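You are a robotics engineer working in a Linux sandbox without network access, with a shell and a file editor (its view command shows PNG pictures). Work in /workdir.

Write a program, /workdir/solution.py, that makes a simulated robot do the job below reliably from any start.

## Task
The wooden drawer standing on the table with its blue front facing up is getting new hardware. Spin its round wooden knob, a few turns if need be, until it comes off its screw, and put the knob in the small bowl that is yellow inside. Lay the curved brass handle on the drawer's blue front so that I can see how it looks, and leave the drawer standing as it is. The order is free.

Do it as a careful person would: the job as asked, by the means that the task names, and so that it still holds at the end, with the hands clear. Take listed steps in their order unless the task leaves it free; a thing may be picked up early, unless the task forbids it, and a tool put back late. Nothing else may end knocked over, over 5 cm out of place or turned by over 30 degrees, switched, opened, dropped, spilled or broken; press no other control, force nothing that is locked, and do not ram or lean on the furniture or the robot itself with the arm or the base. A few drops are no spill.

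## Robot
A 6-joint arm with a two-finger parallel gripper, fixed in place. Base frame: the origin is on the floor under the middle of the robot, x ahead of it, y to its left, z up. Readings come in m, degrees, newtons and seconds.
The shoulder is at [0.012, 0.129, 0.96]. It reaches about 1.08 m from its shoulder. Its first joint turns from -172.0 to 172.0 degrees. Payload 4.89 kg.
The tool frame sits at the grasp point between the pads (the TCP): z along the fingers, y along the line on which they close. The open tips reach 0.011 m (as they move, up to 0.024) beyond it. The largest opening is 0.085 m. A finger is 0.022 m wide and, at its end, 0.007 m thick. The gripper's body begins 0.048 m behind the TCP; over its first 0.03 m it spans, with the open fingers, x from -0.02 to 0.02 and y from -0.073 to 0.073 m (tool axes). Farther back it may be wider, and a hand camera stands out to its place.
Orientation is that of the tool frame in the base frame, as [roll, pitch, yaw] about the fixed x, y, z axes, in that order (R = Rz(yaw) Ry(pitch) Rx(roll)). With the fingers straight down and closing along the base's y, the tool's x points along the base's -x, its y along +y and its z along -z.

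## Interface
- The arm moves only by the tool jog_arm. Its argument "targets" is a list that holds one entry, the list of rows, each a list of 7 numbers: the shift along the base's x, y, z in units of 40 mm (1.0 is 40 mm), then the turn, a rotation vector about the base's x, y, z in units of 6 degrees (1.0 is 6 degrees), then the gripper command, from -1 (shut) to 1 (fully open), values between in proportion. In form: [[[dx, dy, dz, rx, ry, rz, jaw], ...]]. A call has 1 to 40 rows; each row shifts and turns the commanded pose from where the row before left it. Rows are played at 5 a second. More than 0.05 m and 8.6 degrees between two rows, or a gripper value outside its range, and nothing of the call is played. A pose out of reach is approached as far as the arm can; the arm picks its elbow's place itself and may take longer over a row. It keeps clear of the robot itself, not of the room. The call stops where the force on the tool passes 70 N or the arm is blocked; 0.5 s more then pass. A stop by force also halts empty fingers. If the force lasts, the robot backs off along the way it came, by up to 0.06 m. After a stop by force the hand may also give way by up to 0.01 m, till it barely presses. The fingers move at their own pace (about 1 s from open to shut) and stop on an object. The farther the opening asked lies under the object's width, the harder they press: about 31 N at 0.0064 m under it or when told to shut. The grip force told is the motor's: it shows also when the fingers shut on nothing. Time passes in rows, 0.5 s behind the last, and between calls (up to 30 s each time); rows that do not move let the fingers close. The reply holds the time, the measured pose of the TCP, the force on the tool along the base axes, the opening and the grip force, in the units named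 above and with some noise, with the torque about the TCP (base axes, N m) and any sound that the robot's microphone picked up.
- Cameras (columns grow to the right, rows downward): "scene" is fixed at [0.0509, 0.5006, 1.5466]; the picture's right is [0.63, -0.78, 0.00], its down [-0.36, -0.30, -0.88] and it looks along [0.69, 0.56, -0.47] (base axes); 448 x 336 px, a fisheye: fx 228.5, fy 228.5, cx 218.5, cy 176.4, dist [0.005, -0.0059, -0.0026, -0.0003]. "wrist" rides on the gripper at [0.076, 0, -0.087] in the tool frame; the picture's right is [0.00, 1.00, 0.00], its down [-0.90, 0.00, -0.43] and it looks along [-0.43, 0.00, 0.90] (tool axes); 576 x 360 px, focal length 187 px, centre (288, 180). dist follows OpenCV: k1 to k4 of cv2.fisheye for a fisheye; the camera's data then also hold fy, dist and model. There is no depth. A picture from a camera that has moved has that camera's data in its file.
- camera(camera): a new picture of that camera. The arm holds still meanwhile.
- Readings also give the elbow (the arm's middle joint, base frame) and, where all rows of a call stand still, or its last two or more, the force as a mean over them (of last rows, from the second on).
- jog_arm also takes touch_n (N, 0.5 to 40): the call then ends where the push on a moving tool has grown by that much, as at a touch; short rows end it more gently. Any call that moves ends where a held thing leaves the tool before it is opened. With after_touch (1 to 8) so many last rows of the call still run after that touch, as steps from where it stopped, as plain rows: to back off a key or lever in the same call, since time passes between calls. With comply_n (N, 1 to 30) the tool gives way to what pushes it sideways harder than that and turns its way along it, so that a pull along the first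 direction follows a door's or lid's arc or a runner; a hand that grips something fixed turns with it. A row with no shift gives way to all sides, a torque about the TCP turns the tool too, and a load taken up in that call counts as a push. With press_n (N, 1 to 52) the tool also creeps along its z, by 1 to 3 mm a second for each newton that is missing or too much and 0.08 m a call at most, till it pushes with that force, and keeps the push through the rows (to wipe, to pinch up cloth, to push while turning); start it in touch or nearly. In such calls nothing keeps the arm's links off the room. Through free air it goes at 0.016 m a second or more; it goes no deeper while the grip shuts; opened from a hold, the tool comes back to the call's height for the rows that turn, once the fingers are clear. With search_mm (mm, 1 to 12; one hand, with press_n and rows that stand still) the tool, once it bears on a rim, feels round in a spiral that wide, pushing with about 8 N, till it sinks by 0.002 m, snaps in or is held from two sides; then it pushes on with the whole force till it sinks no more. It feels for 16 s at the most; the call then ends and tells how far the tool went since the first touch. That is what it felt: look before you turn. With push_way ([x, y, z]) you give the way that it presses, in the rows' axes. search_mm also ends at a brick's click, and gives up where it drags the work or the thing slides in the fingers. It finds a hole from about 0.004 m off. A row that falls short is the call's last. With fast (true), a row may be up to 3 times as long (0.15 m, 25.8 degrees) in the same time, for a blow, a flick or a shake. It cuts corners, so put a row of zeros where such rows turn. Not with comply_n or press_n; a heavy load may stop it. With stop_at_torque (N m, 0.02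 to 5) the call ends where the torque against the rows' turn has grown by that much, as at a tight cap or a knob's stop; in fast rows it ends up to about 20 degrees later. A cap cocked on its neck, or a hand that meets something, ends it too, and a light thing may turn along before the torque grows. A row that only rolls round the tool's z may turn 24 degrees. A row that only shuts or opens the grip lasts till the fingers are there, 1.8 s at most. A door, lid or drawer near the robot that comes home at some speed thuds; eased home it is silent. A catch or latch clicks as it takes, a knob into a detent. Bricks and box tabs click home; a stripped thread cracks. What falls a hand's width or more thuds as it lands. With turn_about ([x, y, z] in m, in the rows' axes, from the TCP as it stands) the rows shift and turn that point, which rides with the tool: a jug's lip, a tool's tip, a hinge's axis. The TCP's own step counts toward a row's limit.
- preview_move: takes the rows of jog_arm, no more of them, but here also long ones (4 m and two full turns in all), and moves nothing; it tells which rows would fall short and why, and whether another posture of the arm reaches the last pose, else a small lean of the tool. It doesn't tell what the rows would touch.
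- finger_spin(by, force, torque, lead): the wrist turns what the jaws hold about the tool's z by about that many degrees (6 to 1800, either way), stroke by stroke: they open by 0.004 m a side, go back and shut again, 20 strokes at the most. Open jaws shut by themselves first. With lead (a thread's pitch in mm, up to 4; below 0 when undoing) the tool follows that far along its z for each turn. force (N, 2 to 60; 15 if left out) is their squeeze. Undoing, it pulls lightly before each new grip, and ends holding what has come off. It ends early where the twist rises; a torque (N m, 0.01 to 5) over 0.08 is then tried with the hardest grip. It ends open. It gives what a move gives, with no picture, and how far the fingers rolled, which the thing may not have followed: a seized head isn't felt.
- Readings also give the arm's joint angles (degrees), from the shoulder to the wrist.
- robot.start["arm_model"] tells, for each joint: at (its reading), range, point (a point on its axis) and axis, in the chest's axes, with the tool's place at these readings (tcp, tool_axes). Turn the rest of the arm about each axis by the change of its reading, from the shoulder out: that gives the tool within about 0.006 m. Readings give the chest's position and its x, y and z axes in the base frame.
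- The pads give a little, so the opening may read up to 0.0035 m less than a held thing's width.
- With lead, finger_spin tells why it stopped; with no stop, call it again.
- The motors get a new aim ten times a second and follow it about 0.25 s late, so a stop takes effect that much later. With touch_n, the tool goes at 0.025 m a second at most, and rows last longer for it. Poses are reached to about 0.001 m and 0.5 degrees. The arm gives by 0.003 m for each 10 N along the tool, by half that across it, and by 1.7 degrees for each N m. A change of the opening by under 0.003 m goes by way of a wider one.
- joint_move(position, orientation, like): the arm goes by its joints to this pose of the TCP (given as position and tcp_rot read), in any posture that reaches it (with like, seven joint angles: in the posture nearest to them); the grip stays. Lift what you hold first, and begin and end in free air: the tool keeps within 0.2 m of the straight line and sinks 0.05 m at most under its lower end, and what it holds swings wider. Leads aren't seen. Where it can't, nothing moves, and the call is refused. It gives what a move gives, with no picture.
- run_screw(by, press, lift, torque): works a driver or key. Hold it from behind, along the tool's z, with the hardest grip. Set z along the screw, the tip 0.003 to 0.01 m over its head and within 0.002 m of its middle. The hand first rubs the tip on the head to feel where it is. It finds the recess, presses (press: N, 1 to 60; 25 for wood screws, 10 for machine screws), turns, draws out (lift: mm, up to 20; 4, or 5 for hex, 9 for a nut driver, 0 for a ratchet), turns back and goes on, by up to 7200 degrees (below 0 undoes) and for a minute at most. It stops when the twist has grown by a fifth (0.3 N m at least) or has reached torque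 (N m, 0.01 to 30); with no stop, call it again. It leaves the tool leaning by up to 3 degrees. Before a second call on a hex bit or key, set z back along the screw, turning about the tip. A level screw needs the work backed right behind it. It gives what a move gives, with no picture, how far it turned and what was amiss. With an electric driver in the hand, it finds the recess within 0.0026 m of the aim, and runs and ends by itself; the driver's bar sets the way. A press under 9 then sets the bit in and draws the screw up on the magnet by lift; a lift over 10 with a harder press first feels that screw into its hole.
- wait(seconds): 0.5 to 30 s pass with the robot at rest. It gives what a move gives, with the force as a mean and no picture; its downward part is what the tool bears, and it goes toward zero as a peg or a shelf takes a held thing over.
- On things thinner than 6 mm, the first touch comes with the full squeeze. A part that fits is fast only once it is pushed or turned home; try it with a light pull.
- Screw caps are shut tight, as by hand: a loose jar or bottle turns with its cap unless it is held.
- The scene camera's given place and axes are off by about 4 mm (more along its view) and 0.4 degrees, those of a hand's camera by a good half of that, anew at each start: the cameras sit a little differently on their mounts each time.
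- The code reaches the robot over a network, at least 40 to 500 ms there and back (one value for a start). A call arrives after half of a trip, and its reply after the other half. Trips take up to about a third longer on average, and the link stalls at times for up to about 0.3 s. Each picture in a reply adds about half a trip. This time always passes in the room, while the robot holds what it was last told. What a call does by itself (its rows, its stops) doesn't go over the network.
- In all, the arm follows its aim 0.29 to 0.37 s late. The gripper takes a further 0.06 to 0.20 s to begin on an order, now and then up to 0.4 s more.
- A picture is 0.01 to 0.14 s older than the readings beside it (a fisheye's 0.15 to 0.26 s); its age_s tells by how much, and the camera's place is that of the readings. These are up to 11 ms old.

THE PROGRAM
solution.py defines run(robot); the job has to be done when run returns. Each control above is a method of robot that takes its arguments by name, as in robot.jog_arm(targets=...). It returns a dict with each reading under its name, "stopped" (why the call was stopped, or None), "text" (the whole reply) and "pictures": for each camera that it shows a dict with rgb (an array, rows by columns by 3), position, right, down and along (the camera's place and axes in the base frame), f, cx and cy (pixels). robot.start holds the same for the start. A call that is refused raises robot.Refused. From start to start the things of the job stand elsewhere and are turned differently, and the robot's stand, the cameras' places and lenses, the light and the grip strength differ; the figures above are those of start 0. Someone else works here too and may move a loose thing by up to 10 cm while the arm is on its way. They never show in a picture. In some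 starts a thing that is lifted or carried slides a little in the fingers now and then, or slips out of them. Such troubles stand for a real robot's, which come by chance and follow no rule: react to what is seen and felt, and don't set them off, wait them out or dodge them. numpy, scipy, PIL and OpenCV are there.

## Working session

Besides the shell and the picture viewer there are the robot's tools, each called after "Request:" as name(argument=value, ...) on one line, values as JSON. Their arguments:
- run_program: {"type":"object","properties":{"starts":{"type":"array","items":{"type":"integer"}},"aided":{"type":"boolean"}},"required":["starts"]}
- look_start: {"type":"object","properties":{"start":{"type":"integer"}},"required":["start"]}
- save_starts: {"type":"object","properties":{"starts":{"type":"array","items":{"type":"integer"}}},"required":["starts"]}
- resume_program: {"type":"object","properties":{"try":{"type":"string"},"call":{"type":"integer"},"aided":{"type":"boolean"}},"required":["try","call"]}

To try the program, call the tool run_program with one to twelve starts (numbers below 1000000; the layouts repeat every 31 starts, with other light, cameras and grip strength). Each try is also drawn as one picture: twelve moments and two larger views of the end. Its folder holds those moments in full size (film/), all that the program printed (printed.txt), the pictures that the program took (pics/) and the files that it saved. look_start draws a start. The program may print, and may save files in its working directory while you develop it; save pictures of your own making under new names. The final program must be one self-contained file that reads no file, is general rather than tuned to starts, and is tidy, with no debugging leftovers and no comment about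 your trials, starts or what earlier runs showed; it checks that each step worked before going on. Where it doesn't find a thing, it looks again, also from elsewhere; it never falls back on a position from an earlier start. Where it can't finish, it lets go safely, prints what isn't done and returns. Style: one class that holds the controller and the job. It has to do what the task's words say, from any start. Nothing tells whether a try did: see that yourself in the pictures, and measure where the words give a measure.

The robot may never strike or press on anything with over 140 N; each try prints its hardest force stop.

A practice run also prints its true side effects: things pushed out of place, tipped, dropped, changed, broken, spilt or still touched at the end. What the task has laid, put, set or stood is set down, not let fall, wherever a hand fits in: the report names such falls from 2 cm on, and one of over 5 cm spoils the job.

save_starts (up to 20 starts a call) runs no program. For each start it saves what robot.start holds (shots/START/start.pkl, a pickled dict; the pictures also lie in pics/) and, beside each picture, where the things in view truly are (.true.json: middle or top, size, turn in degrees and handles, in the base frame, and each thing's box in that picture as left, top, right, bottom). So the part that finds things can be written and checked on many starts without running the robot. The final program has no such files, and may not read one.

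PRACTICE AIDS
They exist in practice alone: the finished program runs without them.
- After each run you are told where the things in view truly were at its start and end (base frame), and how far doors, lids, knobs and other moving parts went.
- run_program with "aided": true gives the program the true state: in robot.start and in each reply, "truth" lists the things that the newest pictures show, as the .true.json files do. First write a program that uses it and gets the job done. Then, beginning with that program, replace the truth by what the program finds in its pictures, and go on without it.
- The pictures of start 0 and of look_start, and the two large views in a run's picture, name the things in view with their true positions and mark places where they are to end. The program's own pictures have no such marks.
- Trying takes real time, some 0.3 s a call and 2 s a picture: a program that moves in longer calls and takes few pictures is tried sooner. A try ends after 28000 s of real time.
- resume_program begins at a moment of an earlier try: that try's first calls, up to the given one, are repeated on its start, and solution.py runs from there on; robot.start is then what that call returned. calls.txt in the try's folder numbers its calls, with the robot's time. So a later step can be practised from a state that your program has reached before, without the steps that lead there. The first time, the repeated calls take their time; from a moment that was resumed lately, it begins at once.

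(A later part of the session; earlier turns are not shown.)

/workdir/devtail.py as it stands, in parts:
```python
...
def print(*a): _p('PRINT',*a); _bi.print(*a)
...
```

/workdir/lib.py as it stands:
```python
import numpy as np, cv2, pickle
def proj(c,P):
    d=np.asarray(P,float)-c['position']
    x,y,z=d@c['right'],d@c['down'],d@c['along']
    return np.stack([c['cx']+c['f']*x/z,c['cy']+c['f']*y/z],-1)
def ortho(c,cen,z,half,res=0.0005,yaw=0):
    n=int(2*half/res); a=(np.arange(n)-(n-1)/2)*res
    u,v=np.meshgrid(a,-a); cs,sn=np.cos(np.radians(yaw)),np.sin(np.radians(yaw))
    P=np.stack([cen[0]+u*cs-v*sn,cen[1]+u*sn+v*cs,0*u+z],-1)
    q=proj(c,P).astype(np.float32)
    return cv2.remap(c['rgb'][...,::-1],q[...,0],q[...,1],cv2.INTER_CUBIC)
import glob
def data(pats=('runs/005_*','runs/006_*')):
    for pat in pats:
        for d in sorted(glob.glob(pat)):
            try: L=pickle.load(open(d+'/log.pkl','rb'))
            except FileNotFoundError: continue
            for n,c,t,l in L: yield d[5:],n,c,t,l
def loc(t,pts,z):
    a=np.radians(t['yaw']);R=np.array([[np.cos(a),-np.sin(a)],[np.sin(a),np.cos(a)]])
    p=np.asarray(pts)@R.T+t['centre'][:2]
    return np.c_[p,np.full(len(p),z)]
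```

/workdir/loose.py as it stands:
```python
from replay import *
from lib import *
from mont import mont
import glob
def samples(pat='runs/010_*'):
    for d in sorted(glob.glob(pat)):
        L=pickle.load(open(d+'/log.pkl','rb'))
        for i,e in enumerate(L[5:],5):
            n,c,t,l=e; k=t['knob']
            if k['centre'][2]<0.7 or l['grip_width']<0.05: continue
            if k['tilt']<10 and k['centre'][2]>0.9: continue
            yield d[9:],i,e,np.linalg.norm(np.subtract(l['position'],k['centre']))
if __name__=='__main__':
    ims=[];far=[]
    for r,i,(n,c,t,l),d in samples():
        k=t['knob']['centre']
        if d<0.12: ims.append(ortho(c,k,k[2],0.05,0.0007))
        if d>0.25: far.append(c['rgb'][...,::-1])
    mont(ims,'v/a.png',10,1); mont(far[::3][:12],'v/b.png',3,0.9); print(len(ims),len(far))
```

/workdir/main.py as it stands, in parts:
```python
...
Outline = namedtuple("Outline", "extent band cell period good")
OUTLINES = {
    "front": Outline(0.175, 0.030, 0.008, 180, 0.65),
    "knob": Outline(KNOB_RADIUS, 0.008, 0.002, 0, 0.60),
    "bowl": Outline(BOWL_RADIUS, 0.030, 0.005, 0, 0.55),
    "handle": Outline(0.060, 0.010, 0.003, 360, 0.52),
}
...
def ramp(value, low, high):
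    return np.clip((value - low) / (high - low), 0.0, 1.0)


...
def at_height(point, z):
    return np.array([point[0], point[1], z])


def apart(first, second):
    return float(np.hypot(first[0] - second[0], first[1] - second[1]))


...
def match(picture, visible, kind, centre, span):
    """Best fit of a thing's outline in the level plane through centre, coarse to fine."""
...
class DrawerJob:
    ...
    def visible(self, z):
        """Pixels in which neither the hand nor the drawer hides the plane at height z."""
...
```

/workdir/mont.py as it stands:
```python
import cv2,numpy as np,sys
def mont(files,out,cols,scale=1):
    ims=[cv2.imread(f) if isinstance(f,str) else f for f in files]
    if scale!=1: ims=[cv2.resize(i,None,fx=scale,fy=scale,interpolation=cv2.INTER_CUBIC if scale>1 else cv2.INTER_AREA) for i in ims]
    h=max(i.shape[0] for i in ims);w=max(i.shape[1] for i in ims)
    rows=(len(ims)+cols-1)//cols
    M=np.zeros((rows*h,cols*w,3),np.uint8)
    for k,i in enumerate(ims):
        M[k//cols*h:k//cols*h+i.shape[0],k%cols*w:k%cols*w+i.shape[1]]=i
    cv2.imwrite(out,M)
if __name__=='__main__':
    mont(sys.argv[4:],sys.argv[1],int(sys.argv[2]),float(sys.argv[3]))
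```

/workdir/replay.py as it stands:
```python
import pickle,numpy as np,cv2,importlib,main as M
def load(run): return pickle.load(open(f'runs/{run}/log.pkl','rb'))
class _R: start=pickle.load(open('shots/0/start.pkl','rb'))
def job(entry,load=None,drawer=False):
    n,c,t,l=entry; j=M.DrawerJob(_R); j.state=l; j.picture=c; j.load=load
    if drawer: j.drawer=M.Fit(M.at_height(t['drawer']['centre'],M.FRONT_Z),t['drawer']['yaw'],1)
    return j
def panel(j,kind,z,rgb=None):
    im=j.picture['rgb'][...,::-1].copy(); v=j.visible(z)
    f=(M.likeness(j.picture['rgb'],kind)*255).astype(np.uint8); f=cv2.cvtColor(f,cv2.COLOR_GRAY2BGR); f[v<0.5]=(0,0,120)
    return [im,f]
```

View /workdir/v/a.png

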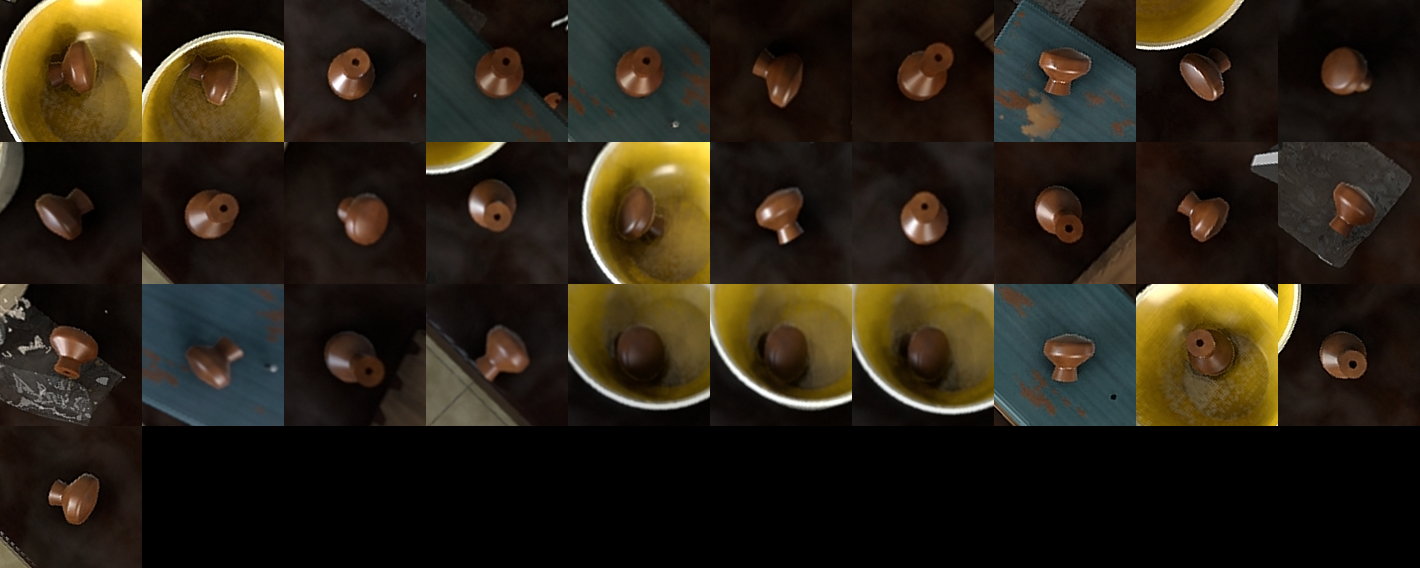

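View /workdir/v/b.png

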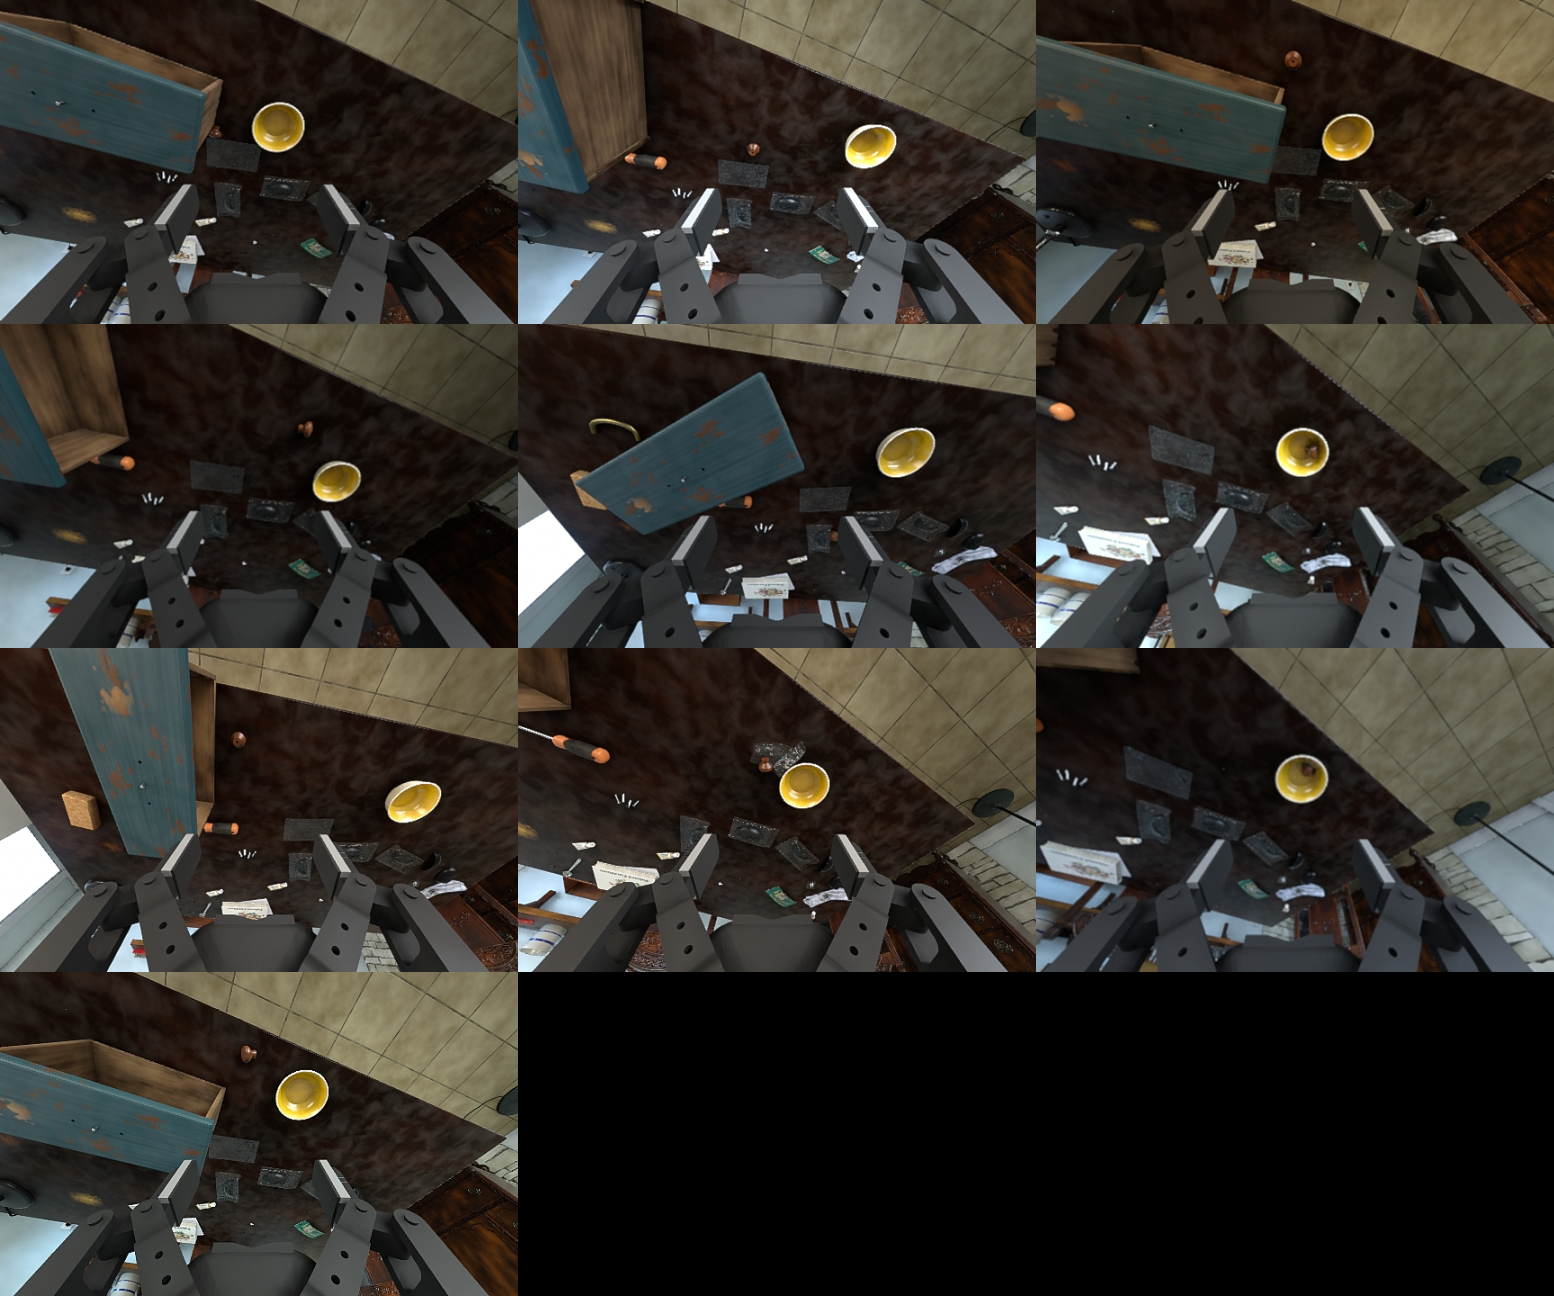

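```bash
cd /workdir && cat > t2.py <<'E'
from loose import *
import main as M
old=M.likeness
def lk(rgb,kind):
    if kind!='loose knob': return old(rgb,kind)
    r,g,b=cv2.split(cv2.GaussianBlur(rgb.astype(np.float32),(0,0),0.7))
    return M.ramp((r-g-np.maximum(g-b-0.8*(r-g),0))/(r+g+b+250),0.02,0.10)
M.likeness=lk
M.OUTLINES['loose knob']=M.Outline(0.015,0.014,0.003,0,0.6)
def col(c,p):
    a=np.linspace(-0.008,0.008,7); P=np.array([p+np.array([x,y,0]) for x in a for y in a]); q=proj(c,P).round().astype(int)
    q=np.clip(q,0,[575,359]); return np.median(c['rgb'][q[:,1],q[:,0]],axis=0)
ims=[];last=None
for r,i,e,d in samples():
    n,c,t,l=e; k=np.array(t['knob']['centre']); j=job(e,drawer=True)
    if r!=last:
        L=pickle.load(open(f'runs/010_{r}/log.pkl','rb')); last=r
        print(r,'own',[col(x[1],np.array([*x[2]['drawer']['centre'][:2],0.982])) for x in L[2:4]])
    z=0.975 if k[2]>0.9 else 0.775
    v=j.visible(z); tr=M.match(c,v,'loose knob',M.at_height(k,z),0.015)
    q=proj(c,M.at_height(k,z)); rad=int(187*0.035/np.dot(k-c['position'],c['along'])); v2=v.copy(); cv2.circle(v2,(int(q[0]),int(q[1])),rad,0,-1)
    fp=M.match(c,v2,'loose knob',M.at_height(k,z),0.3 if z<0.9 else 0.16)
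    print('  ',i,'d %.2f z %.2f'%(d,z),'bowl' if M.apart(k,t['bowl']['centre'])<0.05 else '','true %.2f'%tr.score,np.round((tr.point-k)[:2]*1000),col(c,k),'false %.2f'%fp.score,col(c,fp.point)) if d>0.12 or tr.score<0.7 or M.apart(tr.point,k)>0.005 else 0
    if fp.score>0.55:
        im=ortho(c,fp.point,z,0.05,0.001); cv2.putText(im,'%.2f'%fp.score,(2,12),0,0.45,(0,255,0)); ims.append(im)
mont(ims,'v/a.png',13,1)
E
python3 t2.py
```

```text
start27 own [array([84., 49., 30.]), array([85., 49., 30.])]
   6 d 0.35 z 0.78  true 0.12 [-22.  11.] [79. 50. 36.] false 0.35 [28. 12.  6.]
   7 d 0.16 z 0.78  true 0.00 [-22. -22.] [36. 53. 58.] false 0.40 [27. 14.  9.]
start28 own [array([82., 48., 29.]), array([89., 51., 30.])]
   7 d 0.33 z 0.78 bowl true 0.82 [ 2. -0.] [98. 61. 29.] false 0.37 [22. 11.  6.]
   8 d 0.16 z 0.78 bowl true 0.80 [2. 1.] [91. 56. 24.] false 0.37 [21. 10.  6.]
   11 d 0.07 z 0.78 bowl true 0.71 [ 3. -7.] [74. 39.  9.] false 0.44 [24. 12.  8.]
   13 d 0.41 z 0.78  true 0.50 [ 0. -3.] [110.  78.  63.] false 0.38 [27. 11.  5.]
   14 d 0.16 z 0.78  true 0.46 [-2. -3.] [135. 101.  84.] false 0.64 [102.  52.  23.]
start29 own [array([133.,  81.,  47.]), array([ 61.,  90., 100.])]
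   8 d 0.36 z 0.78  true 0.65 [-2.  4.] [111.  68.  42.] false 0.62 [240. 151.  95.]
   9 d 0.16 z 0.78  true 0.70 [-3. -1.] [112.  67.  36.] false 0.63 [210. 131.  75.]
   10 d 0.08 z 0.78  true 0.66 [-2.  0.] [111.  65.  38.] false 0.66 [210. 131.  78.]
   12 d 0.47 z 0.78  true 0.59 [-10.   2.] [108.  73.  49.] false 0.60 [216. 139.  95.]
   13 d 0.16 z 0.78  true 0.58 [-1.  3.] [109.  69.  46.] false 0.81 [223. 138.  81.]
start30 own [array([87., 44., 22.]), array([71., 39., 21.])]
   5 d 0.15 z 0.97  true 0.70 [-1. -5.] [85. 44. 20.] false 0.40 [60. 45. 33.]
   6 d 0.16 z 0.97  true 0.78 [ 3. -1.] [84. 45. 23.] false 0.53 [106.  61.  33.]
   9 d 0.13 z 0.97  true 0.71 [-1. -3.] [98. 53. 26.] false 0.49 [60. 45. 34.]
   10 d 0.16 z 0.97  true 0.85 [ 1. -2.] [83. 43. 21.] false 0.48 [39. 24. 13.]
   13 d 0.32 z 0.78  true 0.75 [ 5. -5.] [88. 49. 24.] false 0.36 [19.  7.  4.]
   14 d 0.16 z 0.78  true 0.77 [ 5. -1.] [88. 48. 24.] false 0.27 [23. 11.  6.]
   15 d 0.08 z 0.78  true 0.63 [-0. -5.] [58. 26. 10.] false 0.41 [22. 11.  7.]
   17 d 0.33 z 0.78  true 0.73 [ 5. -4.] [97. 54. 28.] false 0.39 [22.  9.  5.]
   18 d 0.16 z 0.78  true 0.71 [ 3. -3.] [84. 45. 19.] false 0.45 [27. 11.  5.]
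   19 d 0.08 z 0.78  true 0.58 [5. 3.] [86. 44. 19.] false 0.31 [23.  7.  3.]
start31 own [array([118.,  71.,  45.]), array([109.,  62.,  36.])]
   6 d 0.14 z 0.97  true 0.74 [-3.  1.] [131.  78.  47.] false 0.51 [26. 14.  9.]
   7 d 0.16 z 0.97  true 0.75 [-3. -1.] [123.  72.  43.] false 0.50 [94. 57. 43.]
   10 d 0.32 z 0.78  true 0.64 [-4. -4.] [74. 41. 25.] false 0.37 [24. 13.  8.]
   11 d 0.16 z 0.78  true 0.57 [-4. -3.] [99. 58. 38.] false 0.42 [21. 10.  6.]
   12 d 0.08 z 0.78  true 0.55 [-2. -4.] [55. 31. 21.] false 0.32 [22.  9.  5.]
   14 d 0.44 z 0.78  true 0.00 [-22. -22.] [72. 82. 78.] false 0.34 [21. 12.  9.]
   15 d 0.16 z 0.78  true 0.00 [-22. -22.] [45. 65. 70.] false 0.26 [25. 12.  7.]
start32 own [array([74., 44., 26.]), array([71., 41., 23.])]
   6 d 0.34 z 0.78  true 0.75 [-3. -3.] [87. 52. 28.] false 0.37 [24. 10.  5.]
   7 d 0.16 z 0.78  true 0.75 [-3. -2.] [98. 61. 36.] false 0.39 [23.  9.  5.]
   8 d 0.08 z 0.78  true 0.80 [-5. -1.] [87. 53. 32.] false 0.35 [19.  9.  6.]
start33 own [array([79., 48., 31.]), array([65., 40., 29.])]
   5 d 0.33 z 0.78  true 0.49 [-5. -7.] [103.  76.  65.] false 0.39 [20. 11.  8.]
   6 d 0.16 z 0.78  true 0.59 [-4. -5.] [101.  67.  53.] false 0.37 [19. 10.  7.]
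   7 d 0.08 z 0.78  true 0.51 [-5. -3.] [39. 22. 15.] false 0.35 [25. 15. 10.]
   9 d 0.33 z 0.78  true 0.67 [-5. -1.] [87. 52. 33.] false 0.52 [25. 11.  6.]
   10 d 0.16 z 0.78  true 0.66 [-1.  0.] [96. 57. 34.] false 0.34 [19.  9.  6.]
   11 d 0.08 z 0.78  true 0.63 [3. 1.] [100.  58.  34.] false 0.32 [20.  9.  7.]
   13 d 0.54 z 0.78  true 0.00 [-22. -22.] [94. 64. 48.] false 0.80 [154.  93.  55.]
   14 d 0.16 z 0.78  true 0.62 [15. 14.] [95. 67. 50.] false 0.32 [27. 15. 10.]
start34 own [array([89., 56., 41.]), array([90., 53., 35.])]
   6 d 0.33 z 0.78  true 0.69 [ 5. -9.] [86. 52. 37.] false 0.39 [22. 11.  7.]
   7 d 0.16 z 0.78  true 0.74 [ 5. -9.] [87. 55. 36.] false 0.38 [20.  9.  7.]
   8 d 0.08 z 0.78  true 0.77 [ 8. -7.] [100.  59.  38.] false 0.40 [21. 11.  8.]
start35 own [array([47., 72., 80.]), array([45., 63., 67.])]
   7 d 0.32 z 0.78  true 0.62 [ 1. -3.] [115.  73.  43.] false 0.49 [42. 21. 12.]
   8 d 0.16 z 0.78  true 0.68 [ 1. -1.] [117.  74.  43.] false 0.49 [43. 21. 11.]
   9 d 0.08 z 0.78  true 0.65 [-2.  2.] [108.  68.  41.] false 0.46 [22. 11.  7.]
   11 d 0.32 z 0.78 bowl true 0.69 [-1. -1.] [102.  67.  38.] false 0.46 [29. 16. 11.]
   12 d 0.16 z 0.78 bowl true 0.68 [0. 1.] [101.  64.  38.] false 0.44 [23. 12.  9.]
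   13 d 0.07 z 0.78 bowl true 0.64 [0. 3.] [101.  68.  38.] false 0.44 [30. 18. 14.]
   15 d 0.34 z 0.78  true 0.73 [-2. -3.] [119.  73.  46.] false 0.47 [40. 19. 10.]
   16 d 0.16 z 0.78  true 0.72 [-3. -2.] [124.  76.  45.] false 0.49 [44. 21. 12.]
   19 d 0.37 z 0.78  true 0.66 [-2.  3.] [106.  65.  40.] false 0.49 [41. 21. 13.]
   20 d 0.16 z 0.78  true 0.62 [-0. -1.] [118.  74.  44.] false 0.50 [42. 20. 11.]
   21 d 0.08 z 0.78  true 0.64 [1. 1.] [110.  66.  35.] false 0.45 [23. 12.  9.]
start36 own [array([111.,  66.,  38.]), array([100.,  61.,  40.])]
   5 d 0.33 z 0.78  true 0.70 [-2. -2.] [92. 51. 30.] false 0.63 [228. 138.  83.]
   6 d 0.16 z 0.78  true 0.75 [-2.  0.] [91. 52. 30.] false 0.59 [221. 130.  78.]
   7 d 0.08 z 0.78  true 0.59 [-0. -7.] [75. 38. 16.] false 0.43 [35. 16.  9.]
   9 d 0.33 z 0.78  true 0.73 [-2. -2.] [105.  62.  36.] false 0.63 [221. 132.  78.]
   10 d 0.16 z 0.78  true 0.66 [ 0. -1.] [86. 48. 27.] false 0.41 [31. 13.  7.]
   11 d 0.08 z 0.78  true 0.68 [-5. -3.] [100.  53.  26.] false 0.44 [35. 15.  8.]
   13 d 0.39 z 0.78  true 0.75 [0. 0.] [112.  68.  41.] false 0.67 [195. 117.  75.]
   14 d 0.16 z 0.78  true 0.77 [-0.  1.] [107.  63.  35.] false 0.65 [215. 127.  68.]
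   17 d 0.32 z 0.78  true 0.59 [2. 1.] [136.  89.  61.] false 0.43 [27. 13.  9.]
   18 d 0.16 z 0.78  true 0.61 [2. 3.] [135.  87.  65.] false 0.48 [30. 14.  7.]
   19 d 0.08 z 0.78  true 0.60 [2. 3.] [136.  88.  63.] false 0.53 [27. 15. 10.]
start37 own [array([95., 60., 42.]), array([67., 45., 34.])]
   5 d 0.12 z 0.97  true 0.69 [-1. -5.] [94. 58. 43.] false 0.38 [33. 21. 18.]
   6 d 0.16 z 0.97  true 0.71 [ 1. -3.] [77. 51. 36.] false 0.64 [149. 101.  72.]
   7 d 0.08 z 0.97  true 0.61 [ 0. -5.] [48. 35. 28.] false 0.37 [33. 19. 15.]
   9 d 0.32 z 0.78  true 0.61 [ 0. -2.] [67. 43. 32.] false 0.52 [28. 12.  7.]
   10 d 0.16 z 0.78  true 0.60 [-3. -5.] [65. 38. 24.] false 0.32 [18.  9.  6.]
   11 d 0.08 z 0.78  true 0.58 [-5. -4.] [56. 33. 22.] false 0.31 [19.  9.  7.]
   13 d 0.34 z 0.78  true 0.75 [ 4. -3.] [104.  75.  63.] false 0.36 [27. 17. 14.]
   14 d 0.16 z 0.78  true 0.74 [ 3. -2.] [103.  71.  51.] false 0.41 [17.  9.  7.]
   17 d 0.32 z 0.78 bowl true 0.75 [3. 2.] [70. 46. 30.] false 0.36 [27. 15. 11.]
   18 d 0.16 z 0.78 bowl true 0.77 [4. 3.] [82. 54. 39.] false 0.39 [27. 16. 13.]
   19 d 0.07 z 0.78 bowl true 0.75 [-2.  8.] [55. 34. 24.] false 0.17 [12.  6.  4.]
   21 d 0.07 z 0.78 bowl true 0.79 [1. 9.] [67. 44. 30.] false 0.35 [16.  8.  6.]
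   23 d 0.07 z 0.78 bowl true 0.80 [2. 7.] [67. 44. 31.] false 0.29 [14.  7.  5.]
start38 own [array([115.,  74.,  47.]), array([90., 59., 40.])]
   5 d 0.14 z 0.97  true 0.73 [ 0. -2.] [126.  79.  49.] false 0.47 [28. 17. 11.]
   6 d 0.16 z 0.97  true 0.73 [ 2. -2.] [117.  72.  41.] false 0.46 [27. 15.  8.]
   9 d 0.32 z 0.78 bowl true 0.85 [4. 2.] [110.  74.  48.] false 0.49 [33. 15.  8.]
   10 d 0.16 z 0.78 bowl true 0.87 [3. 1.] [95. 63. 37.] false 0.44 [29. 13.  7.]
   13 d 0.32 z 0.78  true 0.68 [5. 1.] [115.  78.  48.] false 0.48 [32. 15.  7.]
   14 d 0.16 z 0.78  true 0.75 [2. 3.] [110.  71.  45.] false 0.36 [23. 13.  9.]
   15 d 0.08 z 0.78  true 0.64 [-2. -4.] [88. 55. 32.] false 0.47 [23. 12.  7.]
   17 d 0.33 z 0.78  true 0.73 [ 6. -3.] [104.  65.  41.] false 0.48 [32. 15.  7.]
   18 d 0.16 z 0.78  true 0.74 [ 5. -3.] [101.  62.  38.] false 0.46 [29. 12.  6.]
```

View /workdir/v/a.png

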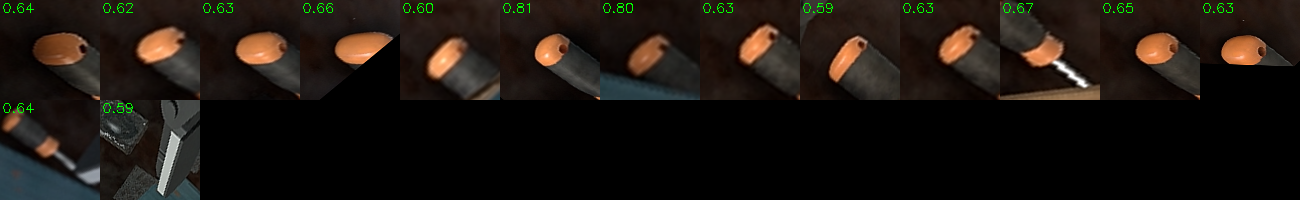

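```bash
cd /workdir && cat > t2.py <<'E'
from loose import *
import main as M,sys
old=M.likeness; OWN=None
lo,hi,b0,b1,rad,band=map(float,sys.argv[1:7])
def lk(rgb,kind):
    if kind!='loose knob': return old(rgb,kind)
    r,g,b=cv2.split(cv2.GaussianBlur(rgb.astype(np.float32),(0,0),0.7))
    red=(r-g-np.maximum(g-b-0.8*(r-g),0))/float(OWN[0]-OWN[1])
    return M.ramp(red,lo,hi)*M.ramp(red,b1,b0)
M.likeness=lk
M.OUTLINES['loose knob']=M.Outline(rad,band,0.003,0,0.6)
def col(c,p):
    a=np.linspace(-0.01,0.01,9); P=np.array([p+np.array([x,y,0]) for x in a for y in a]); q=proj(c,P).round().astype(int)
    q=np.clip(q,0,[575,359]); return np.median(c['rgb'][q[:,1],q[:,0]],axis=0)
ims=[];last=None;TR=[];FP=[];ER=[]
for r,i,e,d in samples():
    n,c,t,l=e; k=np.array(t['knob']['centre']); j=job(e,drawer=True)
    if r!=last:
        L=pickle.load(open(f'runs/010_{r}/log.pkl','rb')); last=r
        K=[x for x in L[:8] if abs(x[3]['position'][2]-1.04)<0.004 and x[2]['knob']['tilt']==0][:2]
        OWN=np.mean([col(x[1],np.array([*x[2]['drawer']['centre'][:2],0.982])) for x in K],axis=0)
    if i<len(L) and abs(l['position'][2]-0.992)<0.003: continue
    z=0.975 if k[2]>0.9 else 0.775
    v=j.visible(z); tr=M.match(c,v,'loose knob',M.at_height(k,z),0.015)
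    q=proj(c,M.at_height(k,z)); R=int(187*0.035/np.dot(k-c['position'],c['along'])); v2=v.copy(); cv2.circle(v2,(int(q[0]),int(q[1])),R,0,-1)
    fp=M.match(c,v2,'loose knob',M.at_height(k,z),0.3 if z<0.9 else 0.16)
    FP.append(fp.score)
    if v[int(q[1]),int(q[0])]>0.5:
        TR.append(tr.score)
        if d<0.1: ER.append(M.apart(tr.point,k))
        if tr.score<0.6: im=ortho(c,k,z,0.05,0.001); cv2.putText(im,'T%.2f'%tr.score,(2,12),0,0.45,(0,255,255)); ims.append(im)
    if fp.score>0.45:
        im=ortho(c,fp.point,z,0.05,0.001); cv2.putText(im,'%.2f'%fp.score,(2,12),0,0.45,(0,255,0)); ims.append(im)
print(sys.argv[1:],'true',np.round(np.sort(TR)[:6],2),np.round(np.median(TR),2),'false',np.round(np.sort(FP)[-6:],2),'err',np.round(np.percentile(ER,[50,90,100])*1000,1))
mont(ims,'v/a.png',13,1)
E
python3 t2.py 0.25 0.6 1.4 1.7 0.015 0.014 & python3 t2.py 0.3 0.7 1.4 1.7 0.015 0.010 & python3 t2.py 0.2 0.6 1.3 1.6 0.016 0.012 & wait;  python3 t2.py 0.3 0.65 1.3 1.6 0.015 0.012
```

```text
['0.3', '0.7', '1.4', '1.7', '0.015', '0.010'] true [0.5  0.52 0.54 0.54 0.55 0.55] 0.67 false [0.57 0.58 0.58 0.6  0.62 0.64] err [ 5.2  8.7 10.4]
['0.2', '0.6', '1.3', '1.6', '0.016', '0.012'] true [0.43 0.53 0.57 0.58 0.6  0.6 ] 0.73 false [0.58 0.59 0.6  0.6  0.63 0.64] err [4.9 7.4 9.4]
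['0.25', '0.6', '1.4', '1.7', '0.015', '0.014'] true [0.52 0.56 0.58 0.59 0.59 0.6 ] 0.72 false [0.63 0.63 0.63 0.65 0.67 0.7 ] err [5.1 8.  9.7]
['0.3', '0.65', '1.3', '1.6', '0.015', '0.012'] true [0.44 0.53 0.55 0.55 0.56 0.58] 0.7 false [0.61 0.62 0.62 0.64 0.65 0.68] err [5.3 8.2 9.9]
```

View /workdir/v/a.png

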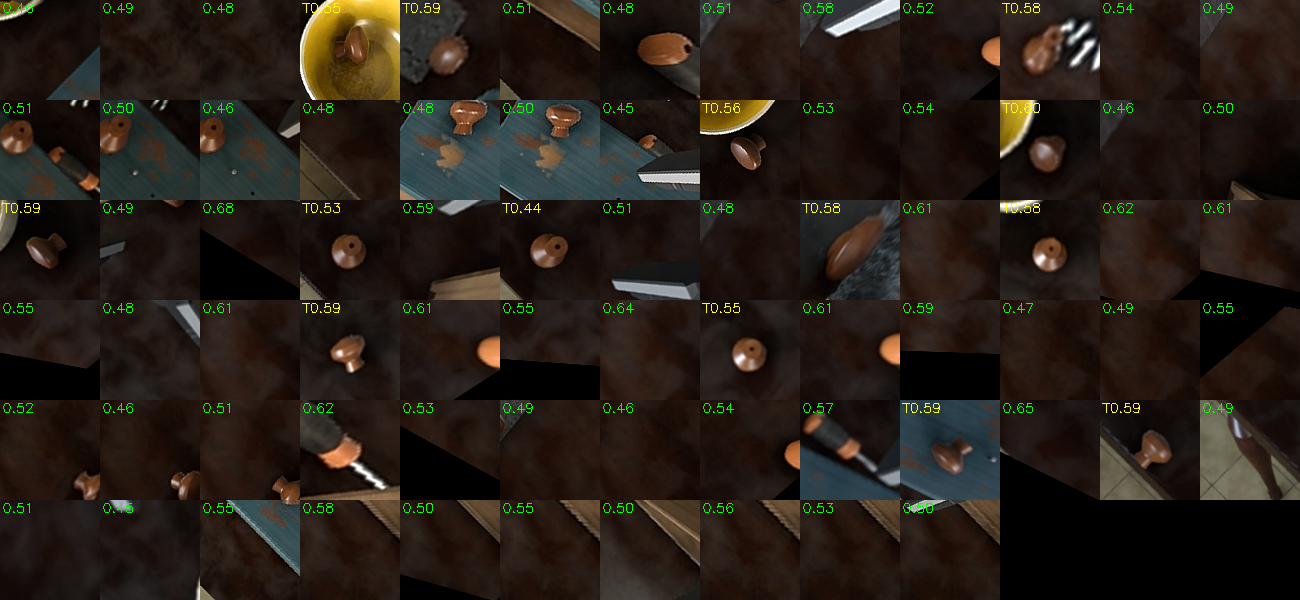

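```bash
cd /workdir && python3 - <<'E'
s=open('t2.py').read()
a=s.index("    red=(r-g-np"); b=s.index("M.likeness=lk")
s=s[:a]+"""    red=(r-g-np.maximum(g-b-0.8*(r-g),0))
    return M.ramp(red/(r+g+b+25),0.03,0.09)*M.ramp(r/OWN[0],lo,hi)*M.ramp(red/float(OWN[0]-OWN[1]),b1,b0)
"""+s[b:]
open('t2.py','w').write(s)
E
python3 t2.py 0.3 0.6 1.4 1.7 0.015 0.012 & python3 t2.py 0.35 0.7 1.4 1.7 0.015 0.012 & python3 t2.py 0.3 0.7 1.5 1.8 0.016 0.014 &  python3 t2.py 0.35 0.6 1.5 1.8 0.016 0.010 & wait;  python3 t2.py 0.35 0.65 1.4 1.8 0.0155 0.012
```

```text
Traceback (most recent call last):
  File "/workdir/t2.py", line 24, in <module>
    v=j.visible(z); tr=M.match(c,v,'loose knob',M.at_height(k,z),0.015)
                       ~~~~~~~^^^^^^^^^^^^^^^^^^^^^^^^^^^^^^^^^^^^^^^^^
  File "/workdir/main.py", line 179, in match
    scores = correlate(values, weights, inside, support)
  File "/workdir/main.py", line 152, in correlate
    mean = summed(weighted, support) / count
           ~~~~~~^^^^^^^^^^^^^^^^^^^
  File "/workdir/main.py", line 146, in summed
    return cv2.matchTemplate(image, kernel.astype(np.float32), cv2.TM_CCORR)
           ~~~~~~~~~~~~~~~~~^^^^^^^^^^^^^^^^^^^^^^^^^^^^^^^^^^^^^^^^^^^^^^^^
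cv2.error: OpenCV(4.12.0) /io/opencv/modules/imgproc/src/templmatch.cpp:1168: error: (-215:Assertion failed) (depth == CV_8U || depth == CV_32F) && type == _templ.type() && _img.dims() <= 2 in function 'matchTemplate'

Traceback (most recent call last):
  File "/workdir/t2.py", line 24, in <module>
    v=j.visible(z); tr=M.match(c,v,'loose knob',M.at_height(k,z),0.015)
                       ~~~~~~~^^^^^^^^^^^^^^^^^^^^^^^^^^^^^^^^^^^^^^^^^
  File "/workdir/main.py", line 179, in match
    scores = correlate(values, weights, inside, support)
  File "/workdir/main.py", line 152, in correlate
    mean = summed(weighted, support) / count
           ~~~~~~^^^^^^^^^^^^^^^^^^^
  File "/workdir/main.py", line 146, in summed
    return cv2.matchTemplate(image, kernel.astype(np.float32), cv2.TM_CCORR)
           ~~~~~~~~~~~~~~~~~^^^^^^^^^^^^^^^^^^^^^^^^^^^^^^^^^^^^^^^^^^^^^^^^
cv2.error: OpenCV(4.12.0) /io/opencv/modules/imgproc/src/templmatch.cpp:1168: error: (-215:Assertion failed) (depth == CV_8U || depth == CV_32F) && type == _templ.type() && _img.dims() <= 2 in function 'matchTemplate'

Traceback (most recent call last):
  File "/workdir/t2.py", line 24, in <module>
    v=j.visible(z); tr=M.match(c,v,'loose knob',M.at_height(k,z),0.015)
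                       ~~~~~~~^^^^^^^^^^^^^^^^^^^^^^^^^^^^^^^^^^^^^^^^^
  File "/workdir/main.py", line 179, in match
    scores = correlate(values, weights, inside, support)
  File "/workdir/main.py", line 152, in correlate
    mean = summed(weighted, support) / count
           ~~~~~~^^^^^^^^^^^^^^^^^^^
  File "/workdir/main.py", line 146, in summed
    return cv2.matchTemplate(image, kernel.astype(np.float32), cv2.TM_CCORR)
           ~~~~~~~~~~~~~~~~~^^^^^^^^^^^^^^^^^^^^^^^^^^^^^^^^^^^^^^^^^^^^^^^^
cv2.error: OpenCV(4.12.0) /io/opencv/modules/imgproc/src/templmatch.cpp:1168: error: (-215:Assertion failed) (depth == CV_8U || depth == CV_32F) && type == _templ.type() && _img.dims() <= 2 in function 'matchTemplate'

Traceback (most recent call last):
  File "/workdir/t2.py", line 24, in <module>
    v=j.visible(z); tr=M.match(c,v,'loose knob',M.at_height(k,z),0.015)
                       ~~~~~~~^^^^^^^^^^^^^^^^^^^^^^^^^^^^^^^^^^^^^^^^^
  File "/workdir/main.py", line 179, in match
    scores = correlate(values, weights, inside, support)
  File "/workdir/main.py", line 152, in correlate
    mean = summed(weighted, support) / count
           ~~~~~~^^^^^^^^^^^^^^^^^^^
  File "/workdir/main.py", line 146, in summed
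    return cv2.matchTemplate(image, kernel.astype(np.float32), cv2.TM_CCORR)
           ~~~~~~~~~~~~~~~~~^^^^^^^^^^^^^^^^^^^^^^^^^^^^^^^^^^^^^^^^^^^^^^^^
cv2.error: OpenCV(4.12.0) /io/opencv/modules/imgproc/src/templmatch.cpp:1168: error: (-215:Assertion failed) (depth == CV_8U || depth == CV_32F) && type == _templ.type() && _img.dims() <= 2 in function 'matchTemplate'

Traceback (most recent call last):
  File "/workdir/t2.py", line 24, in <module>
    v=j.visible(z); tr=M.match(c,v,'loose knob',M.at_height(k,z),0.015)
                       ~~~~~~~^^^^^^^^^^^^^^^^^^^^^^^^^^^^^^^^^^^^^^^^^
  File "/workdir/main.py", line 179, in match
    scores = correlate(values, weights, inside, support)
  File "/workdir/main.py", line 152, in correlate
    mean = summed(weighted, support) / count
           ~~~~~~^^^^^^^^^^^^^^^^^^^
  File "/workdir/main.py", line 146, in summed
    return cv2.matchTemplate(image, kernel.astype(np.float32), cv2.TM_CCORR)
           ~~~~~~~~~~~~~~~~~^^^^^^^^^^^^^^^^^^^^^^^^^^^^^^^^^^^^^^^^^^^^^^^^
cv2.error: OpenCV(4.12.0) /io/opencv/modules/imgproc/src/templmatch.cpp:1168: error: (-215:Assertion failed) (depth == CV_8U || depth == CV_32F) && type == _templ.type() && _img.dims() <= 2 in function 'matchTemplate'
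```

View /workdir/v/a.png

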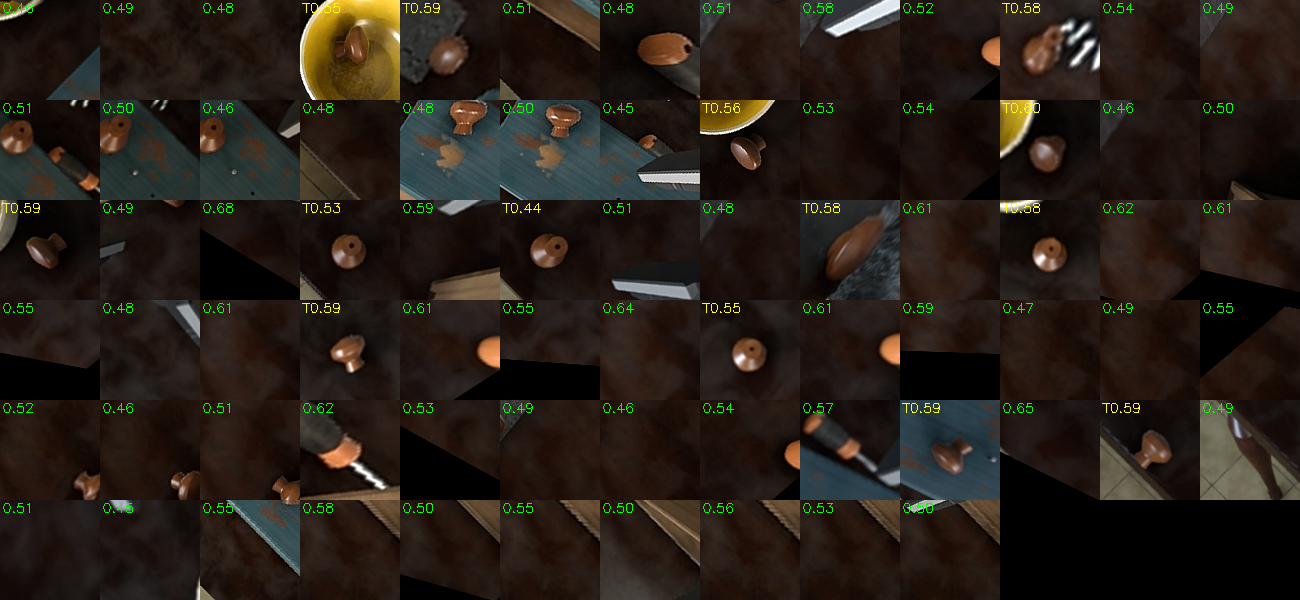

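```bash
cd /workdir && sed -i 's|r/OWN\[0\]|r/float(OWN[0])|' t2.py
(python3 t2.py 0.3 0.6 1.4 1.7 0.015 0.012 & python3 t2.py 0.35 0.7 1.4 1.7 0.015 0.012 & python3 t2.py 0.3 0.7 1.5 1.8 0.016 0.014 &  python3 t2.py 0.35 0.6 1.5 1.8 0.016 0.010 & wait;  python3 t2.py 0.35 0.65 1.4 1.8 0.0155 0.012) 2>&1 | tail -8
```

```text
['0.3', '0.7', '1.5', '1.8', '0.016', '0.014'] true [0.52 0.58 0.58 0.59 0.6  0.62] 0.75 false [0.61 0.63 0.64 0.65 0.67 0.69] err [4.6 8.1 9.3]
['0.3', '0.6', '1.4', '1.7', '0.015', '0.012'] true [0.52 0.54 0.54 0.54 0.55 0.56] 0.68 false [0.63 0.64 0.67 0.69 0.7  0.72] err [ 5.1  9.3 11.2]
['0.35', '0.7', '1.4', '1.7', '0.015', '0.012'] true [0.54 0.54 0.54 0.55 0.55 0.55] 0.69 false [0.61 0.63 0.63 0.64 0.66 0.7 ] err [ 5.4  9.1 11.3]
['0.35', '0.6', '1.5', '1.8', '0.016', '0.010'] true [0.47 0.51 0.53 0.55 0.55 0.55] 0.69 false [0.64 0.66 0.67 0.68 0.69 0.72] err [ 4.6  8.9 11.4]
['0.35', '0.65', '1.4', '1.8', '0.0155', '0.012'] true [0.53 0.55 0.56 0.57 0.57 0.58] 0.71 false [0.63 0.66 0.66 0.66 0.69 0.72] err [ 4.9  9.1 11.7]
```

```bash
cd /workdir && sed -i 's/fp.score>0.45/fp.score>0.52/' t2.py; python3 t2.py 0.3 0.7 1.5 1.8 0.016 0.014
```

```text
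['0.3', '0.7', '1.5', '1.8', '0.016', '0.014'] true [0.52 0.58 0.58 0.59 0.6  0.62] 0.75 false [0.61 0.63 0.64 0.65 0.67 0.69] err [4.6 8.1 9.3]
```

View /workdir/v/a.png

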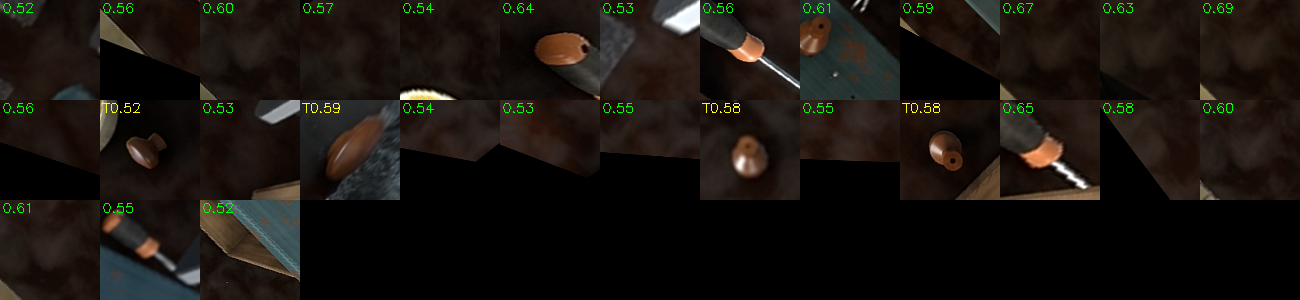

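```bash
cd /workdir && nproc && cat > t3.py <<'E'
from loose import *
import main as M,sys
from multiprocessing import Pool
cv2.setNumThreads(1)
def col(c,p):
    a=np.linspace(-0.01,0.01,9); P=np.array([p+np.array([x,y,0]) for x in a for y in a]); q=proj(c,P).round().astype(int)
    q=np.clip(q,0,[575,359]); return np.median(c['rgb'][q[:,1],q[:,0]],axis=0)
S=[];last=None
for r,i,e,d in samples():
    n,c,t,l=e; k=np.array(t['knob']['centre']); j=job(e,drawer=True)
    if r!=last:
        L=pickle.load(open(f'runs/010_{r}/log.pkl','rb')); last=r
        K=[x for x in L[:8] if abs(x[3]['position'][2]-1.04)<0.004 and x[2]['knob']['tilt']==0][:2]
        OWN=np.mean([col(x[1],np.array([*x[2]['drawer']['centre'][:2],0.982])) for x in K],axis=0)
    if abs(l['position'][2]-0.992)<0.003: continue
    z=0.975 if k[2]>0.9 else 0.775
    v=j.visible(z); q=proj(c,M.at_height(k,z)); R=int(187*0.035/np.dot(k-c['position'],c['along'])); v2=v.copy(); cv2.circle(v2,(int(q[0]),int(q[1])),R,0,-1)
    S.append((c,cv2.split(cv2.GaussianBlur(c['rgb'].astype(np.float32),(0,0),0.7)),v,v2,M.at_height(k,z),float(OWN[0]),float(OWN[0]-OWN[1]),v[int(q[1]),int(q[0])]>0.5,d))
def ev(p):
    add,lo,w,b0,sc,rad,band,y=p
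    M.OUTLINES['loose knob']=M.Outline(rad,band,0.003,0,0.6)
    TR=[];FP=[];ER=[]
    for c,(r,g,b),v,v2,k,oR,oD,vis,d in S:
        red=(r-g-np.maximum(g-b-0.8*(r-g),0))
        f=(sc*M.ramp(red/oD+add*(r/oR)*M.ramp(red/(r+g+b+25),0.03,0.09),lo*(1+add),(lo+w)*(1+add))*M.ramp(red/oD,b0+0.3,b0)).astype(np.float32)
        M.likeness=lambda *a:f
        if vis:
            tr=M.match(c,v,'loose knob',k,0.012); TR.append(tr.score)
            if d<0.1: ER.append(M.apart(tr.point,k))
        FP.append(M.match(c,v2,'loose knob',k,0.3 if k[2]<0.9 else 0.16).score)
    TR=np.sort(TR);FP=np.sort(FP)
    return (TR[:8].mean()-FP[-8:].mean())/np.median(TR),np.round(p,3),np.round(TR[[0,2,5,len(TR)//2]],2),np.round(FP[[-10,-6,-3,-1]],2),np.round(np.mean(ER)*1000,1)
rng=np.random.default_rng(0)
P=[tuple(float(x) for x in (rng.choice([0,0.5,1,2]),rng.uniform(0.25,0.55),rng.uniform(0.15,0.4),rng.uniform(1.2,1.8),rng.choice([0.25,0.4,0.6]),rng.choice([0.015,0.016,0.017]),rng.choice([0.012,0.016,0.02]),0)) for _ in range(80)]
with Pool() as pool: R=pool.map(ev,P)
R.sort(key=lambda x:-x[0])
for x in R[:8]: print('%.2f'%x[0],*x[1:])
E
time python3 t3.py
```

```text
2
0.18 [0.5   0.383 0.383 1.224 0.4   0.017 0.02  0.   ] [0.49 0.54 0.57 0.69] [0.36 0.4  0.44 0.47] 4.6
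0.17 [1.    0.347 0.299 1.403 0.4   0.017 0.016 0.   ] [0.54 0.57 0.6  0.71] [0.42 0.45 0.48 0.54] 4.4
0.17 [0.5   0.447 0.378 1.239 0.4   0.016 0.02  0.   ] [0.45 0.51 0.53 0.68] [0.36 0.4  0.43 0.44] 5.0
0.16 [0.5   0.324 0.294 1.437 0.25  0.016 0.02  0.   ] [0.47 0.48 0.53 0.62] [0.36 0.39 0.42 0.44] 4.6
0.16 [2.    0.468 0.22  1.314 0.25  0.017 0.02  0.   ] [0.39 0.44 0.49 0.61] [0.3  0.35 0.38 0.4 ] 4.6
0.16 [2.    0.308 0.386 1.298 0.25  0.016 0.02  0.   ] [0.42 0.47 0.5  0.6 ] [0.32 0.36 0.4  0.43] 4.7
0.15 [0.5   0.322 0.369 1.235 0.6   0.017 0.016 0.   ] [0.51 0.61 0.63 0.76] [0.45 0.47 0.51 0.54] 4.5
0.14 [1.    0.487 0.289 1.333 0.6   0.017 0.016 0.   ] [0.48 0.52 0.58 0.73] [0.41 0.43 0.47 0.5 ] 4.7
real	0m51.402s
user	1m41.231s
sys	0m0.408s
```

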